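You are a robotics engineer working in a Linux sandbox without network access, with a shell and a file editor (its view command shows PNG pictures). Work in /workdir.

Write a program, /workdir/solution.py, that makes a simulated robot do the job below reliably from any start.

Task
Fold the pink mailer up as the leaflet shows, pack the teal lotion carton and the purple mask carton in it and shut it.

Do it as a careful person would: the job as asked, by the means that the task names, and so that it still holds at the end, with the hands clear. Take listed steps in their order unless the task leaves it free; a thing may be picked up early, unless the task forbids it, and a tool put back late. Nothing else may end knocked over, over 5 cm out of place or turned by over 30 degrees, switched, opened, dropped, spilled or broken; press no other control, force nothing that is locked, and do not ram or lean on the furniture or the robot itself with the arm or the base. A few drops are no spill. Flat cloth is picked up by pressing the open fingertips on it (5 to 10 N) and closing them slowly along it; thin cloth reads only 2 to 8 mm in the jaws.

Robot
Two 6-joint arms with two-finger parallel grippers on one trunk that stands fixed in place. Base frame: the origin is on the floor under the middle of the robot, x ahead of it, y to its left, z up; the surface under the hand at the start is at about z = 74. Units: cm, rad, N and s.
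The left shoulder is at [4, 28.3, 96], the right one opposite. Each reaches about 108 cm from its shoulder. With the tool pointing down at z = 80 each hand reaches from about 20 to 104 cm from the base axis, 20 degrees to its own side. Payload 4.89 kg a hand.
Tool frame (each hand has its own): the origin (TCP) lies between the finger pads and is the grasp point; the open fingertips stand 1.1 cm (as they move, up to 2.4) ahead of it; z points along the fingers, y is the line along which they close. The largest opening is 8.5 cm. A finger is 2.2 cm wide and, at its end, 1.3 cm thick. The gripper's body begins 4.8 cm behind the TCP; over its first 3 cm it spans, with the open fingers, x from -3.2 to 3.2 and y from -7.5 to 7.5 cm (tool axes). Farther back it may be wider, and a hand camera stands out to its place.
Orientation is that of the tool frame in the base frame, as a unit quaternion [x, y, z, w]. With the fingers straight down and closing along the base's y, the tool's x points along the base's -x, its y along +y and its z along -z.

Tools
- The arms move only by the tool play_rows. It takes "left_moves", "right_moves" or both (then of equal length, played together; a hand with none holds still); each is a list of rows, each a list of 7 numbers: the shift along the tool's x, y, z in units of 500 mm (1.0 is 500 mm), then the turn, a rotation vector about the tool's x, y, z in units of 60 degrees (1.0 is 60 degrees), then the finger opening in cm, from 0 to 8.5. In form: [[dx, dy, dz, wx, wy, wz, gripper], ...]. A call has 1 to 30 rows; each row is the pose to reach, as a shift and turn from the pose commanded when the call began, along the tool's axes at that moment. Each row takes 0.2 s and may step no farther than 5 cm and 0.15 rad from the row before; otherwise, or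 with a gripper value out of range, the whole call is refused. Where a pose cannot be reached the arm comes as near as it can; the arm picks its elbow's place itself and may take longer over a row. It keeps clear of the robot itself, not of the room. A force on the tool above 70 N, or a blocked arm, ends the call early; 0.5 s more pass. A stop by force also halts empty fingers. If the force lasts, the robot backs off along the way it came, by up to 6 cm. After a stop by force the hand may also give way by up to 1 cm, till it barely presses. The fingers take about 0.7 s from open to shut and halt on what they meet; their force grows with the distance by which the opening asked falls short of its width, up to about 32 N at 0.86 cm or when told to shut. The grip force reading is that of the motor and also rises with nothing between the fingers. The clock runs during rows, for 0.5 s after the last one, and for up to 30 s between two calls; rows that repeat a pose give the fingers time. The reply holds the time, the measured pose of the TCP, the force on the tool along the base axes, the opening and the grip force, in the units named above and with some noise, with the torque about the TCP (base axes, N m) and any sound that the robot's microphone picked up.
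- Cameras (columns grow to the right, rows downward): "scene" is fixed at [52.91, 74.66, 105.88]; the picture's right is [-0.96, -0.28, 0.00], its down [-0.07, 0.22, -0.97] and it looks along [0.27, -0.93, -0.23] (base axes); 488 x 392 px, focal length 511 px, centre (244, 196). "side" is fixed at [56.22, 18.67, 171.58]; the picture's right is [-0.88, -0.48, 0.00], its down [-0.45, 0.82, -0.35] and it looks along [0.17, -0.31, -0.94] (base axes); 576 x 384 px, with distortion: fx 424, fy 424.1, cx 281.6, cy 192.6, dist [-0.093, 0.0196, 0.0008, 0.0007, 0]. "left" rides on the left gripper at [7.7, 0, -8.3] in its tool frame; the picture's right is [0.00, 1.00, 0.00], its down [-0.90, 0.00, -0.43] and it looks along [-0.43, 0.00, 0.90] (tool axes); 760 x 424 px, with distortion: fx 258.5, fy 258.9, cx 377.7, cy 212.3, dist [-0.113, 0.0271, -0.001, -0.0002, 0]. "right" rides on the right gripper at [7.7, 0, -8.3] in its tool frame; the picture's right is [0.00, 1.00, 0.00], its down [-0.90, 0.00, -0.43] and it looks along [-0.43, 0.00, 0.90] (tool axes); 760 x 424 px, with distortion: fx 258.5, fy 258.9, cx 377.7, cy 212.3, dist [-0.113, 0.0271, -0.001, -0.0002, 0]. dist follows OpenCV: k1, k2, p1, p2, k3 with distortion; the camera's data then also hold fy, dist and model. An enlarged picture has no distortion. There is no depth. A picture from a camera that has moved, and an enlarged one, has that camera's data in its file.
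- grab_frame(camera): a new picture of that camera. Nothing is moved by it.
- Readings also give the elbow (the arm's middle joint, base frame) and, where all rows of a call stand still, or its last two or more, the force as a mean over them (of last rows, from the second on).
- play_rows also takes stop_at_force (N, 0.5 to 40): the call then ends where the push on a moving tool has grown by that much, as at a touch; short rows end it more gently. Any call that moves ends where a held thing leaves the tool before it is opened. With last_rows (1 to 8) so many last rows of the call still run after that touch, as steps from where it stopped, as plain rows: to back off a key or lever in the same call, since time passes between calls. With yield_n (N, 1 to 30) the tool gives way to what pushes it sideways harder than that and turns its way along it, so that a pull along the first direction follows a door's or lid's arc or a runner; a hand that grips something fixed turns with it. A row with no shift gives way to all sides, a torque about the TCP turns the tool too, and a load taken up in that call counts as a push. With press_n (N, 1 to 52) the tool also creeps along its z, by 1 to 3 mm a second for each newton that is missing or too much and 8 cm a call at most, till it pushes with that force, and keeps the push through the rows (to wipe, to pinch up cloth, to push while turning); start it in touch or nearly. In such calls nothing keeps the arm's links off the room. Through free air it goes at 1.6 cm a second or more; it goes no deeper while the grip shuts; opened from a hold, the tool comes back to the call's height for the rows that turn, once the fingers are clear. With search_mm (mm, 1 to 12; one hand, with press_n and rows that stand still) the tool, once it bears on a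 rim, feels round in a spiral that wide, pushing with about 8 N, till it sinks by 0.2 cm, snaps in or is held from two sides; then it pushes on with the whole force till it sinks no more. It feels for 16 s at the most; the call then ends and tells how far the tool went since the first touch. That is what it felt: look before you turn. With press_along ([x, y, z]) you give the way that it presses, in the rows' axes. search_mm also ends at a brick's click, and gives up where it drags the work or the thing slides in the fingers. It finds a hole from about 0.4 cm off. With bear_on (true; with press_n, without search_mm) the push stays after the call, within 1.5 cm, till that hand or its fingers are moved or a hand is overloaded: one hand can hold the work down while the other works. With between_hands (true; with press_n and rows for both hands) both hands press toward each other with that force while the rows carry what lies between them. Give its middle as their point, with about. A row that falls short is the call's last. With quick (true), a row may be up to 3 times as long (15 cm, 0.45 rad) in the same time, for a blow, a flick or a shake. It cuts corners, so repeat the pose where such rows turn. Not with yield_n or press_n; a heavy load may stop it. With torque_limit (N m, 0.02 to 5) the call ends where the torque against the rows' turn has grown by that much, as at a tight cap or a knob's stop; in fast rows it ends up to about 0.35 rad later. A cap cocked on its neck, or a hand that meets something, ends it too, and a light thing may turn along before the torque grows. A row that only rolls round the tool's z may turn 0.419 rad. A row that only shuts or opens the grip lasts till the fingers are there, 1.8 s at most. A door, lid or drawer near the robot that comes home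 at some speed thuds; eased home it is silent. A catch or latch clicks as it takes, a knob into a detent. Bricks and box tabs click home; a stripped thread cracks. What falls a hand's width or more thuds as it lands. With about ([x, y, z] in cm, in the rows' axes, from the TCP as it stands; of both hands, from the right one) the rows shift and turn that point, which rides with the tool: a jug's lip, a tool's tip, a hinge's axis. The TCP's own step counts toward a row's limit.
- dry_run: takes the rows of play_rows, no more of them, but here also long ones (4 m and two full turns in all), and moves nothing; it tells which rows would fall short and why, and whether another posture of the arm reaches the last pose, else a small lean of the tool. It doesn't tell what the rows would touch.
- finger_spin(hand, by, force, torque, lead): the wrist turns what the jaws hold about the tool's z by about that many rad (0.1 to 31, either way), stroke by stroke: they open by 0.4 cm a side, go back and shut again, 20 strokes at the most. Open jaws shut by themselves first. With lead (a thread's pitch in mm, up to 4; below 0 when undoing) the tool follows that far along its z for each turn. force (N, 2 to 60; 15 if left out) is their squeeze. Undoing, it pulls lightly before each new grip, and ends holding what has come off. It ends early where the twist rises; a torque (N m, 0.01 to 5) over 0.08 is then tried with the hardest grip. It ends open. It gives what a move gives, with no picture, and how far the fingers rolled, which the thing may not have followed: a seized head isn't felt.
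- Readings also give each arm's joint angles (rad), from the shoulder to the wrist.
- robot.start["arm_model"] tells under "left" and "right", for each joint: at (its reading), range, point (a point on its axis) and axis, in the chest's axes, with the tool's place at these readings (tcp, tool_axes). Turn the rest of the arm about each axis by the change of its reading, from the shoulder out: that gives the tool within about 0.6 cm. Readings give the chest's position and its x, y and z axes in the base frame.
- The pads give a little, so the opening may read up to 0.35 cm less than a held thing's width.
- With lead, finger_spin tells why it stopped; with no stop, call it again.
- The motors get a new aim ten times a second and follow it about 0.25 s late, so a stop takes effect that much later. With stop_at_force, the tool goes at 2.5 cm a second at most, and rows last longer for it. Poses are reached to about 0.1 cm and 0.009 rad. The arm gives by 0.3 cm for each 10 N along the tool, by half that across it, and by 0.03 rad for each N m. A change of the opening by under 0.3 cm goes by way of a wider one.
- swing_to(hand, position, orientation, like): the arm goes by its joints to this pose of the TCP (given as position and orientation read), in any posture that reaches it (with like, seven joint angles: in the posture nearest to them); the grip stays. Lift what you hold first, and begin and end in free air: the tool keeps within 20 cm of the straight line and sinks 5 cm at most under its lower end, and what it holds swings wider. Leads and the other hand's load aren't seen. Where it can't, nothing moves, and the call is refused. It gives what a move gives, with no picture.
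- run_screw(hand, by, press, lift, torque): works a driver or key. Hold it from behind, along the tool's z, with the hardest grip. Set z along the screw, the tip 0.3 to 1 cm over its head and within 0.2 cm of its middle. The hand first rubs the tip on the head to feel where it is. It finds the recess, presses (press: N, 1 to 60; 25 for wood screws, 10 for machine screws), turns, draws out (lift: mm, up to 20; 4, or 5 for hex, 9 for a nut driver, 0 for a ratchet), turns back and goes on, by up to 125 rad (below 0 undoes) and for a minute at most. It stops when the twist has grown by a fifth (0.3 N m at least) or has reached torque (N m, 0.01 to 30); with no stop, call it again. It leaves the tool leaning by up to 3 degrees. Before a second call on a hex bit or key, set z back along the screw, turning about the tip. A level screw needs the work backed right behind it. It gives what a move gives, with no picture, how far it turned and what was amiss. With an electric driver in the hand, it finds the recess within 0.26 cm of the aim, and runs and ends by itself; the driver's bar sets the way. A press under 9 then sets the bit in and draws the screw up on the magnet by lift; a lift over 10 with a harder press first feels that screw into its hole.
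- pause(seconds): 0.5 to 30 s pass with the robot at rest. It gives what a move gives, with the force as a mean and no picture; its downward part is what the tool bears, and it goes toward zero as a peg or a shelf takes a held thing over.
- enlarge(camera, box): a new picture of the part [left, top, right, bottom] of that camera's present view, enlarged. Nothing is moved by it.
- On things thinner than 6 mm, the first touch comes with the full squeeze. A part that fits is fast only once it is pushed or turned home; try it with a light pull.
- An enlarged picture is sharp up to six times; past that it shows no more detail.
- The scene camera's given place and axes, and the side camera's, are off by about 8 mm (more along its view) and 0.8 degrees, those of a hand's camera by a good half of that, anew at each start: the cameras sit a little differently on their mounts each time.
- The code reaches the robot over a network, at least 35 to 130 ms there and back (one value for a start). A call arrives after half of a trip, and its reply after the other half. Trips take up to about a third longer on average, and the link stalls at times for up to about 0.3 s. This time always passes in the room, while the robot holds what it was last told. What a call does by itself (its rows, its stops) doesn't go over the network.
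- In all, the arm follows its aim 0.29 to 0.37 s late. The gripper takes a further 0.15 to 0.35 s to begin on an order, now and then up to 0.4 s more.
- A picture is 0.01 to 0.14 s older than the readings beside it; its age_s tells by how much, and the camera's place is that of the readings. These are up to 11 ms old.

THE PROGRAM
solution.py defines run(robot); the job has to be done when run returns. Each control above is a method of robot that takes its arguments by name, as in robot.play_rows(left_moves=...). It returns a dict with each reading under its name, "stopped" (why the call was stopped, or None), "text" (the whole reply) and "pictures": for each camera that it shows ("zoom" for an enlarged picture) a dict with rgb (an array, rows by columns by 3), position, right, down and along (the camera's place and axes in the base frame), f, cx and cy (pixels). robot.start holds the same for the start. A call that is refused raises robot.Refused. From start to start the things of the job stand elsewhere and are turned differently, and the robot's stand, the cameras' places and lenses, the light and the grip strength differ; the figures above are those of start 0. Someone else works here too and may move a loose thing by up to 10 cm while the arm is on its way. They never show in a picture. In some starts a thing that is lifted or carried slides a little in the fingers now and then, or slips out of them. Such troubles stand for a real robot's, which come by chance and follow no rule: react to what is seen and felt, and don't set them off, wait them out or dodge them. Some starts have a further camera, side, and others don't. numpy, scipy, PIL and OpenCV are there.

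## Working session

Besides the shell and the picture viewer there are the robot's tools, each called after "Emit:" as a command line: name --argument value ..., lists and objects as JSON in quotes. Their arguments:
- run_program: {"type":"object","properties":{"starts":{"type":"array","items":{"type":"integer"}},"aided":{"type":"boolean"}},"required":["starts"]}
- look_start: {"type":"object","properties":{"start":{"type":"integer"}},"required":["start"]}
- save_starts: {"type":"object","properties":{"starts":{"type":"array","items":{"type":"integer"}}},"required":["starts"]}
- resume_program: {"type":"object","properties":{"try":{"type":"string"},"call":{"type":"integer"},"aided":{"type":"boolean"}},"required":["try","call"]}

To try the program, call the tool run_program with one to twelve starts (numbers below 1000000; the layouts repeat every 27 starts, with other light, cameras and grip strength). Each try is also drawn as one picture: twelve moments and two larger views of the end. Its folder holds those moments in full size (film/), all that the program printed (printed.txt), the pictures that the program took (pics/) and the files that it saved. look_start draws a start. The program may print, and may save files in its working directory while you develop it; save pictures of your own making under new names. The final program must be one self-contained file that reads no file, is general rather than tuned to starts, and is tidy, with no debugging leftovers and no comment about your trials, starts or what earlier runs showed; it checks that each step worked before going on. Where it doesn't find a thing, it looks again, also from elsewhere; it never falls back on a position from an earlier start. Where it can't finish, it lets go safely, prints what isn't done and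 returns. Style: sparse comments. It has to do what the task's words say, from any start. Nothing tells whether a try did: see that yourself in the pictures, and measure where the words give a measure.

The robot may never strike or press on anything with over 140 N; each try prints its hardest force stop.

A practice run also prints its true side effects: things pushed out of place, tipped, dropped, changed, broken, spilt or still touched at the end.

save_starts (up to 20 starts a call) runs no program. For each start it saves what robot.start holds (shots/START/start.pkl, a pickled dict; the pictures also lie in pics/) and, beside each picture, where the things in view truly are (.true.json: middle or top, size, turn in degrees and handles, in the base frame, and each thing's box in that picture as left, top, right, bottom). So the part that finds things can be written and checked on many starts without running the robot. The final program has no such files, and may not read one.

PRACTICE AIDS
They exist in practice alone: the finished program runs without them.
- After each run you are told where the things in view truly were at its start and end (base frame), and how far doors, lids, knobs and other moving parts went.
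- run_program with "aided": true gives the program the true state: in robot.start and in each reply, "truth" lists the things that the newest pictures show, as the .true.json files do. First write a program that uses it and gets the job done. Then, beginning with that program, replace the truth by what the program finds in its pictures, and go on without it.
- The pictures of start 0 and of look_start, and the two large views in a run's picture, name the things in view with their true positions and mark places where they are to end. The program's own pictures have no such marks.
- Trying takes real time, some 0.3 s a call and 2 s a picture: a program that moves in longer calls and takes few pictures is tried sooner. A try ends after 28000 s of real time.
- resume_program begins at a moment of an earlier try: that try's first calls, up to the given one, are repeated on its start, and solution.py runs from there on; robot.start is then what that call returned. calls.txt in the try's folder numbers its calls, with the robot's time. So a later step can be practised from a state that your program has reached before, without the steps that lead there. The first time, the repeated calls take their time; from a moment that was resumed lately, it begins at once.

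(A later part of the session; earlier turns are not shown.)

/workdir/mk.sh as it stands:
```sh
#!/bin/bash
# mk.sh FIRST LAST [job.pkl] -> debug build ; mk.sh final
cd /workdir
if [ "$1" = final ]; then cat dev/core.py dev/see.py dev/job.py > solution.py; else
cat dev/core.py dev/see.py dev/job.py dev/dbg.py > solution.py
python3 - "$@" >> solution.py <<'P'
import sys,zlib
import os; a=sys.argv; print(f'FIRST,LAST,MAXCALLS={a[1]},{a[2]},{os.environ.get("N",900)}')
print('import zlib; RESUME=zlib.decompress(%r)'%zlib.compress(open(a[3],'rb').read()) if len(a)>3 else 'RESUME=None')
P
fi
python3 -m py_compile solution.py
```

```bash
cd /workdir && cat dev/see.py && cat dev/dbg.py
```

```text
def mirrored(half):
    return half + [(-x, y) for x, y in half[::-1]]


def mailer_panels():
    """Name: (parent, point on the crease, way out from it, outline in the flat blank)."""
    panels = {
        'base': (None, None, None, mirrored([(8.82, -5.15), (8.82, 5.15)])),
        'front': ('base', (0, -5.15), (0, -1), mirrored([(8.6, -5.15), (8.6, -11.27), (1.2, -11.27), (.4, -10.4)])),
        'back': ('base', (0, 5.15), (0, 1), mirrored([(8.6, 5.15), (8.6, 11.3)])),
        'lid': ('back', (0, 11.24), (0, 1), mirrored([(7.8, 11.24), (7.8, 21.25)])),
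        'flap': ('lid', (0, 21.2), (0, 1), mirrored([(7.35, 21.2), (7.3, 24.9), (7., 25.7), (6.4, 26.25), (5.5, 26.5)]))}
    ear = [(8.49, 5.5), (12.9, 5.5), (13.3, 5.9), (13.3, 9.5), (10.8, 10.9), (8.49, 11.1)]
    wing = [(7.7, 11.45), (9.1, 11.75), (10.4, 12.6), (11.7, 13.95), (12.95, 15.7), (12.95, 18.65), (7.7, 20.55)]
    for side, name in HAND.items():
        for part, parent, outline in (
                ('front ear', 'front', [(x, -y) for x, y in ear]), ('back ear', 'back', ear), ('wing', 'lid', wing),
                ('outer', 'base', [(8.82, -5.27), (15, -5.27), (15, 5.27), (8.82, 5.27)]),
                ('top', name + ' outer', [(14.92, -4.92), (15.6, -4.92), (15.6, 4.92), (14.92, 4.92)]),
                ('inner', name + ' top', [(15.6, -4.92), (21.47, -4.62), (21.47, 4.62), (15.6, 4.92)])):
            panels[f'{name} {part}'] = parent, (side * outline[0][0], 0), (side, 0), [(side * x, y) for x, y in outline]
    return panels


PANELS = mailer_panels()


class Shape:
    """Flat faces whose place follows from a state: x, y, z, yaw, pitch, roll and crease angles."""

    def __init__(self, colour, thickness=0.):
        self.colour, self.thickness = colour, thickness
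        faces = self.faces({})
        self.first = np.cumsum([0] + [len(f) for f in faces[:-1]])
        marks = [(k, first + i, first + (i + 1) % len(face), t)
                 for k, (face, first) in enumerate(zip(faces, self.first)) for i in range(len(face))
                 for t in np.linspace(0, 1, int(np.linalg.norm(face[(i + 1) % len(face)] - face[i]) / .45) + 1, endpoint=False)]
        self.face, self.start, self.end, self.part = (np.array(column) for column in zip(*marks))

    def corners(self, state):
        R = rz(state['yaw']) @ rotv(np.radians([state.get('roll', 0), state.get('pitch', 0), 0]))
        return np.vstack(self.faces(state)) @ R.T + vec(state['x'], state['y'], state['z'])

    def rim(self, state):
        corners = self.corners(state)
        return corners[self.start] + self.part[:, None] * (corners[self.end] - corners[self.start])

    def skin(self, state, view):
        """Shift from each rim point to the surface that the camera sees, and the rim's direction."""
        corners = self.corners(state)
        a, b, c = (corners[self.first + i] for i in range(3))
        normals = np.cross(b - a, c - a)
        normals *= (np.sign(((view.position - a) * normals).sum(1)) / np.linalg.norm(normals, axis=1))[:, None]
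        return normals[self.face] * self.thickness / 2, corners[self.end] - corners[self.start]

    def silhouette(self, pixels, size, scale=1):
        mask = np.zeros([n * scale for n in size], np.uint8)
        fixed = np.round(((np.clip(pixels, -999, 1999) + .5) * scale - .5) * 8).astype(np.int32)
        for k in range(len(self.first)):
            cv2.fillPoly(mask, [fixed[self.face == k]], 1, shift=3)
        return mask


class Mailer(Shape):
    def frames(self, state):
        frames = {}
        for name, (parent, point, way, _) in PANELS.items():
            R, t = frames[parent] if parent else (np.eye(3), UP * CARD / 2)
            if state.get(name):
                fold, pivot = rotv(vec(way[1], -way[0], 0) * np.radians(state[name])), vec(*point, 0)
                R, t = R @ fold, R @ (pivot - fold @ pivot) + t
            frames[name] = R, t
        return frames

    def faces(self, state):
        return [np.array(PANELS[name][3]) @ R[:, :2].T + t for name, (R, t) in self.frames(state).items()]

    def point(self, state, panel, x, y):
        """Where a point of the flat blank has gone."""
        R, t = self.frames(state)[panel]
        return place_of(state).at(*(R @ vec(x, y, 0) + t))


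class Carton(Shape):
    def __init__(self, name, colour, lean, *size):
        self.name, self.lean, self.size, self.width = name, lean, vec(*size), size[1]
        super().__init__(colour)

    def faces(self, state):
        ring = np.array([(1, 1, 0), (-1, 1, 0), (-1, -1, 0), (1, -1, 0)]) * self.size / 2
        low, high = ring, ring + UP * self.size[2]
        return [high] + [np.array([low[i - 1], low[i], high[i], high[i - 1]]) for i in range(4)]


class Leaflet(Shape):
    """The three largest drawings on the sloping board; its origin is the middle of the lower edge."""
    width, depth, slope = 42, 18, 61
    drawings = ([(4.3, 1), (15.7, 1), (15.7, 7.8), (4.3, 7.8)],
                [(-15.3, 6.4), (-12.3, 8.5), (-5.2, 5.8), (-5.2, 3.2), (-8.1, 1.1), (-15.3, 3.8)],
                [(.2, 14.6), (2.8, 16.7), (9.2, 14.5), (9.2, 12.2), (6.6, 10.2), (.2, 12.6)])

    def faces(self, state):
        return [np.array(outline) @ [[1, 0, 0], [0, cos(self.slope), sin(self.slope)]] + .4 * UP for outline in self.drawings]


MAILER, LEAFLET = Mailer('pink', CARD), Leaflet('pink')
TEAL = Carton('teal lotion carton', 'teal', 10, 9, 5, 1.8)
PURPLE = Carton('purple mask carton', 'purple', 0, 11, 3.4, 1.9)


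def place_of(state):
    return Place([state['x'], state['y'], state['z']], state['yaw'])


def state_of(place):
    return dict(zip('xyz', map(float, place.origin)), yaw=place.yaw)


def ramp(x, low, high):
    return np.clip((x - low) / (high - low), 0, 1).astype(np.float32)


def filled(mask):
    return cv2.morphologyEx(mask, cv2.MORPH_CLOSE, np.ones((5, 5)))


def sample(image, pixels, outside=0.):
    flat = pixels.reshape(-1, pixels.shape[-2], 2).astype(np.float32)
    return np.vstack([cv2.remap(image, rows, None, cv2.INTER_LINEAR, borderValue=outside)
                      for rows in np.array_split(flat, len(flat) // 30000 + 1)]).reshape(pixels.shape[:-1])


class Camera:
    def __init__(self):
        self.mount, self.white = np.zeros(6), None


class View:
    def __init__(self, picture, camera):
        self.camera, self.position = camera, vec(*picture['position'])
        self.axes = np.array([picture['right'], picture['down'], picture['along']], float).T
        self.lens = picture['f'], picture.get('fy', picture['f']), picture['cx'], picture['cy'], *picture.get('dist', [0] * 5)
        rgb = cv2.GaussianBlur(picture['rgb'].astype(np.float32), (0, 0), .6)
        if camera.white is None:
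            tint = np.log((rgb + 8) / (rgb[..., 1:2] + 8))
            grey = (np.abs(tint).max(2) < .22) & (rgb[..., 1] > np.median(rgb[..., 1]))
            camera.white = np.median(rgb[grey], axis=0)
        r, g, b = cv2.split(rgb / camera.white)
        self.light, self.red, self.blue = (r + g + b) / 3, np.log((r + .05) / (g + .05)), np.log((b + .05) / (g + .05))
        dark = cv2.morphologyEx((np.maximum(np.maximum(r, g), b) < .3).astype(np.uint8), cv2.MORPH_OPEN, np.ones((7, 7)))
        dark &= (np.abs(self.red) < .3) & (np.abs(self.blue) < .3)
        self.hidden = cv2.dilate(cv2.morphologyEx(dark, cv2.MORPH_CLOSE, np.ones((15, 15))), np.ones((5, 5))).astype(np.float32)
        self.colours = {
            'pink': (ramp(self.red, .1, .2) * ramp(self.red, .95, .8) * ramp(self.blue, .34, .24), r - g),
            'teal': (filled(ramp(self.red, -.25, -.55) * ramp(np.abs(self.blue), .4, .3)), (g - r) / (self.light + .6)),
            'purple': (filled(ramp(self.blue - .3 * np.abs(self.red), .1, .24) * ramp(self.red, -.16, -.06) * ramp(self.red, .9, .7)),
                       (b - g) / (self.light + .6))}

    def project(self, points):
        fx, fy, cx, cy, k1, k2, p1, p2, k3 = self.lens
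        mount = self.camera.mount
        axes, origin = self.axes @ rotv(mount[3:]), self.position + self.axes @ mount[:3]
        x, y, z = np.moveaxis((points - origin.astype(points.dtype)) @ axes.astype(points.dtype), -1, 0)
        z = np.maximum(z, .35 * np.hypot(x, y) + 1e-3)
        x, y = x / z, y / z
        r = x * x + y * y
        k = 1 + r * (k1 + r * (k2 + r * k3)) + 2 * (p1 * y + p2 * x)
        return np.stack([fx * (x * k + p2 * r) + cx, fy * (y * k + p1 * r) + cy], -1)

    def votes(self, colour):
        return (2 * self.colours[colour][0] - 1) * (1 - self.hidden)


def border(shape, state, view):
    """Rim points on the outline of the shape in this view, with their pixels and outward normals."""
    skin, along = shape.skin(state, view)
    rim = shape.rim(state) + skin
    pixels = view.project(rim)
    normals = (view.project(rim + .01 * along) - pixels) @ [[0, 1], [-1, 0]]
    normals /= np.linalg.norm(normals, axis=1)[:, None] + 1e-9
    mask = shape.silhouette(pixels, view.hidden.shape, 3)

    def covered(by):
        return sample(mask, (pixels + by * normals)[None] * 3 + 1, 1)[0] > 0

    normals[covered(.9)] *= -1
    keep = np.flatnonzero(covered(-2.5) & ~covered(.9) & ~covered(3.5) & (shape.part > 0))
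    return keep, skin[keep], pixels[keep], normals[keep]


def edges(shape, state, view, reach):
    """Where the colour really ends, along the normals of the shape's outline."""
    keep, skin, pixels, normals = border(shape, state, view)
    if not len(keep):
        return keep, skin, pixels, normals, 0
    steps = np.arange(-reach - 3, reach + 3.1, .5)
    zoom = np.maximum(1, 28 / np.linalg.norm(shape.rim(state)[keep] - view.position, axis=1))[:, None]
    lines = pixels[:, None] + steps[:, None] * (normals * zoom)[:, None]
    member, level = (sample(image, lines) for image in view.colours[shape.colour])
    hidden = sample(view.hidden, lines, 1)
    fall = level[:, 4:-8] - level[:, 8:-4]
    fits = (member[:, 1:-11] > .5) & (member[:, 11:-1] < .5) & (hidden[:, 1:-11] + hidden[:, 11:-1] == 0)
    best = np.argmax(fall * fits * (1 - .5 * np.abs(steps[6:-6]) / reach), axis=1)
    near = np.abs(np.arange(fall.shape[1]) - best[:, None]) <= 3
    weights = np.maximum(fall - .4 * (fall * near).max(1)[:, None], 0) * near + 1e-9
    found = pixels + normals * zoom * (weights @ steps[6:-6] / weights.sum(1))[:, None]
    good = fits[np.arange(len(best)), best]
    return keep[good], skin[good], found[good], (normals / zoom)[good], (hidden[:, np.abs(steps) < 3].max(1) == 0).sum()


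def fit(shape, views, guess, spread, calibrate=False, reaches=(12, 8, 6, 4, 3, 3)):
    """Refine the entries of the state named in spread; also gives the share of the outline that matches."""
    names, cameras = list(spread), list({id(v.camera): v.camera for v in views}.values()) if calibrate else []
    sigma = np.r_[[spread[n] for n in names], np.tile([.5, .5, .5, .01, .01, .01], len(cameras))]
    prior = np.r_[[guess.get(n, 0) for n in names], np.zeros(6 * len(cameras))]
    now = np.zeros(len(sigma))

    def state_at(scaled):
        values = prior + scaled * sigma
        for camera, mount in zip(cameras, values[len(names):].reshape(-1, 6)):
            camera.mount = mount
        return {**guess, **dict(zip(names, map(float, values)))}

    def misses(scaled):
        rim = shape.rim(state_at(scaled))
        return np.concatenate([((view.project(rim[keep] + skin) - found) * normals).sum(1)
                               for view, (keep, skin, found, normals, _) in zip(views, seen)])

    for reach in reaches:
        seen = [edges(shape, state_at(now), view, reach) for view in views]
        miss = misses(now)
        slopes = np.column_stack([(misses(now + 1e-3 * e) - miss) / 1e-3 for e in np.eye(len(now))])
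        step = np.zeros(len(now))
        for _ in range(4):
            weights = .2 / (1 + ((miss + slopes @ step) / (reach / 5)) ** 2)
            step = -np.linalg.solve(slopes.T * weights @ slopes + np.eye(len(now)), slopes.T @ (weights * miss) + now)
        now += step
    matched = (np.abs(misses(now)) < 1.5).sum()
    return state_at(now), matched / max(sum(s[-1] for s in seen), 40)


def search(shape, views, state, xs, ys, yaws):
    """Coarse place of a shape: its colour just inside the outline and none just outside."""
    grid = np.stack(np.meshgrid(xs, ys, 0.), -1).reshape(-1, 1, 3).astype(np.float32)
    score, local = np.zeros((len(yaws), len(grid))), {**state, 'x': 0, 'y': 0, 'yaw': 0}
    rim = shape.rim(local)
    for view in views:
        keep, _, pixels, normals = border(shape, state, view)
        pick = slice(None, None, len(keep) // 70 + 1)
        keep, normals, placed = keep[pick], normals[pick], shape.rim(state)[keep[pick]]
        ray = placed - view.position
        ray /= np.linalg.norm(ray, axis=1)[:, None]
        out = normals @ view.axes[:, :2].T
        out -= ray * (out[:, 2] / np.minimum(ray[:, 2], -.3))[:, None]
        out = 1.2 * out / np.linalg.norm(out, axis=1)[:, None] @ rz(state['yaw'])
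        points, signs = np.vstack([rim[keep] - out, rim[keep] + out]), np.repeat([1., -1.], len(keep))
        votes = cv2.GaussianBlur(view.votes(shape.colour), (0, 0), 2)
        for k, yaw in enumerate(yaws if len(keep) else ()):
            score[k] += sample(votes, view.project(grid + (points @ rz(yaw).T).astype(np.float32))) @ signs / len(signs)
    k, i = np.unravel_index(score.argmax(), score.shape)
    return {**state, 'x': float(grid[i, 0, 0]), 'y': float(grid[i, 0, 1]), 'yaw': float(yaws[k])}


def agreement(shape, views, state):
    """Area in square cm by which the shape's colour outweighs other colours within its outline."""
    rim, total = shape.rim(state), 0.
    for view in views:
        mask = shape.silhouette(view.project(rim), view.hidden.shape)
        total += view.votes(shape.colour)[mask > 0].sum() * (np.linalg.norm(rim.mean(0) - view.position) / view.lens[0]) ** 2
    return total


def table_edge(views, top):
    """The table's near edge: a step in colour that runs across the robot's front in every view."""
    xs = np.arange(40, 85, .1)
    grid = np.stack(np.meshgrid(xs, np.arange(-45, 45, .5), top), -1)[:, :, 0]
    score = np.zeros(len(xs) - 8)
    for view in views:
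        pixels = view.project(grid)
        masked = sample(np.maximum(view.hidden, view.colours['pink'][0]), pixels, 1) > .3
        planes = np.stack([sample(p, pixels) for p in (np.log(view.light + .05), 2 * view.red, 2 * view.blue)], -1)
        steps = np.ma.array(np.linalg.norm(planes[:, 8:] - planes[:, :-8], axis=2), mask=masked[:, 8:] | masked[:, :-8])
        score += np.log(np.where(steps.count(0) > 50, np.ma.median(steps, 0).filled(0), 0) + .03)
    score = np.maximum(score - np.median(score), 0)
    near = np.abs(xs[4:-4] - xs[4:-4][score.argmax()]) < .9
    weights = np.maximum(score - .6 * score.max(), 0) * near
    return float(xs[4:-4] @ weights / weights.sum()) if score.max() > .5 * len(views) else None


class Plan:
    """Map of the table in half-centimetre cells."""
    grid = np.stack(np.meshgrid(np.arange(40, 115, .5), np.arange(-75, 75, .5)), -1)
    x, y = grid[..., 0], grid[..., 1]

    @classmethod
    def cells(cls, points):
        return (points[..., :2] - cls.grid[0, 0]) * 2

    @classmethod
    def cover(cls, shape, state):
        return shape.silhouette(cls.cells(shape.rim(state)), cls.x.shape) > 0

    @classmethod
    def local(cls, place):
        return np.moveaxis((cls.grid - place.origin[:2]) @ place.axes[:2, :2], -1, 0)

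    @staticmethod
    def distance(mask):
        return cv2.distanceTransform((~mask).astype(np.uint8), cv2.DIST_L2, 5) / 2

    @classmethod
    def clutter(cls, views, top, known):
        """Cells that no view shows as bare table, apart from the known things."""
        bare = cls.distance(known) < 2
        for view in views:
            plain = (np.abs(view.red) < .16) & (np.abs(view.blue) < .16) & (view.light > .5)
            bare |= sample(plain.astype(np.float32), view.project(np.dstack([cls.grid, 0 * cls.x + top]))) > .5
        return cv2.morphologyEx((~bare).astype(np.uint8), cv2.MORPH_OPEN, np.ones((3, 3))) > 0


# ---- debug layer
import sys as _sys, pickle as _pickle, time as _time
np.set_printoptions(precision=2, suppress=True, linewidth=170)
_LOG=open('log.txt','w',buffering=1); _T={}; _CALLS=[0]
_SH={'front wall':'F','back wall':'B','lid':'L','tuck flap':'T','right front ear':'rfe','left front ear':'lfe','right back ear':'rbe','left back ear':'lbe','right outer wall':'ro','left outer wall':'lo','right wall top':'rt','left wall top':'lt','right inner wall':'ri','left inner wall':'li','left lid wing':'lw','right lid wing':'rw'}
_ME={'front':'F','back':'B','lid':'L','flap':'T','right front ear':'rfe','left front ear':'lfe','right back ear':'rbe','left back ear':'lbe','right outer':'ro','left outer':'lo','right top':'rt','left top':'lt','right inner':'ri','left inner':'li','left wing':'lw','right wing':'rw'}
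def _log(*a): print(*a,file=_LOG)
def _truth(r):
    t=r.get('truth') or []
    if isinstance(t,dict): t=t.get('things',t)
    return {x['name'].replace('pink mailer ',''):x for x in t}
def _tstr(T):
    m=T.get('pink mailer')
    return (f"{m['centre']} {m['yaw']:.0f} t{m['tilt']:.0f} " if m else '')+' '.join(f"{s}={T[k]['now']:.0f}" for k,s in _SH.items() if k in T and abs(T[k]['now'])>.9)
def _cstr(T): return ' '.join(f"{k[:4]}{v['centre']}{v['yaw']:.0f}t{v['tilt']:.0f}" for k,v in T.items() if 'carton' in k)
def _where():
    f=_sys._getframe(2)
    while f and not isinstance(f.f_locals.get('self'),Job): f=f.f_back
    return f'{f.f_code.co_name}:{f.f_lineno}' if f else '?'
class _Spy:
    def __init__(s,r): s._r=r; s.start=r.start; s.Refused=r.Refused
    def __getattr__(s,n):
        def call(**k):
            if _CALLS[0]>MAXCALLS: raise SystemExit('call limit')
            _CALLS[0]+=1; r=getattr(s._r,n)(**k); T=_truth(r)
            if n=='grab_frame': _T.update(T)
            elif n=='dry_run': _log(f'#{_CALLS[0]} dry',_where(),*k,r['text'][:110].replace('\n',' '))
            elif n!='enlarge':
                w=_where(); f=' '.join(f"{h[0]}F{np.round(r.get(h+'_mean force',r[h+'_ft_force']),0)}g{r[h+'_opening']:.2f}" for h in HANDS)
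                z=' '.join(f"{h[0]}{np.round(r[h+'_position'],1)}" for h in HANDS if h+'_moves' in k)
                _log(f"#{_CALLS[0]} t{r['time']:.0f} {w} {z} {f} | {_tstr(T)}",_cstr(T) if w[:3] in('pic','par','put') else '',r.get('heard') or '',('STOP '+r['stopped'][:90]) if r['stopped'] else '',*[x[:60] for x in r if 'reach' in x])
            return r
        return call
_fit=fit; _Q=[]
def fit(shape,views,guess,spread,*a,**k):
    st,q=_fit(shape,views,guess,spread,*a,**k); _Q.append(round(float(q),2)); return st,q
def _mstr(m): return f"[{m['x']:.2f} {m['y']:.2f}] {wrap(m['yaw']):.1f} "+' '.join(f"{s}={m[k]:.0f}" for k,s in _ME.items() if abs(m.get(k,0))>.9)
def _wrap(name,after):
    old=getattr(Job,name)
    def new(self,*a,**k):
        _Q.clear(); t=_time.time(); r=old(self,*a,**k); after(self,r,a,_time.time()-t); return r
    setattr(Job,name,new)
def _m(self,r,a,dt):
    _log(f'  SEE {r} n{len(a[0])} q{_Q} {dt:.1f}s',_mstr(self.mailer),'\n   TRUE',_tstr(_T))
def _c(self,r,a,dt):
    c=self.cartons[a[0]]; t=_T.get(a[0].name,{})
    _log(f"  SEE {a[0].colour} {r} q{_Q} [{c['x']:.2f} {c['y']:.2f}] {c['yaw']:.1f} TRUE",t.get('centre'),t.get('yaw'))
_wrap('see_leaflet',lambda s,r,a,dt:_log('  LEAF',r,_Q,s.leaflet and _mstr(s.leaflet),s.catch() and np.round(s.catch(),1))); _wrap('see_mailer',_m); _wrap('see_carton',_c)
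_wrap('survey',lambda s,r,a,dt:_log('  SURVEY',_Q,_mstr(s.mailer),'edge',round(s.edge,2),'centre',s.spot.origin[1],*[c.mount for c in s.cameras.values()]))
_print=print; _NP=[0]
def print(*a,**k):
    _print(*a,**k)
    if 'file' not in k: _print('PRINT',*a,file=_LOG)
def _save(job,k):
    d={n:v for n,v in job.__dict__.items() if n in('top','mailer','edge','clutter','leaflet','home')}
    d['cams']={h:(c.mount,c.white) for h,c in job.cameras.items()}; d['cartons']={c.colour:v for c,v in job.cartons.items()}
    d['spot']=job.spot and (job.spot.origin,job.reversed.origin); _pickle.dump(d,open(f'job{k}.pkl','wb'))
_run=run
def run(robot):
    steps=Job.steps
    def some(job):
        if RESUME:
            d=_pickle.loads(RESUME); cams=d.pop('cams'); job.__dict__.update(d)
            for h,(m,w) in cams.items(): job.cameras[h].mount,job.cameras[h].white=m,w
            job.cartons={c:d['cartons'][c.colour] for c in (TEAL,PURPLE) if c.colour in d['cartons']}
            job.spot,job.reversed=Place(d['spot'][0],-90),Place(d['spot'][1],90); job.locate()
        for k,(what,step) in enumerate(steps(job)):
            if FIRST<=k<=LAST:
                _save(job,k); _log(f'=== step {k} {what} after call {_CALLS[0]}'); yield what,step
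        _save(job,LAST+1)
    Job.steps=some
    _run(_Spy(robot))
```

```bash
cd /workdir && N=420 ./mk.sh 0 11 && cat st.sh lg.sh
```

```text
#!/bin/bash
# st.sh run step [n] [keep-regex-of-angles] -> that step's log
sed -n "/=== step $2 /,/=== step $(($2+1)) /p" /workdir/runs/$1/log.txt | sed -E "s/ (${4:-(r|l)(fe|be|o|t|i)})=[-0-9]+//g; s/([0-9])\. /\1 /g; s/\.\]/]/g; s/ +/ /g; s/-0([] ])/0\1/g" | cut -c1-${W:-190} | sed -n "${3:-1,24}p"
#!/bin/bash
# lg.sh [pattern] [run dir] -> filtered log of the latest run
d=${2:-$(ls -d /workdir/runs/* | tail -1)}; echo $d; grep -E "${1:-.}" $d/log.txt | cut -c1-${W:-210}
```

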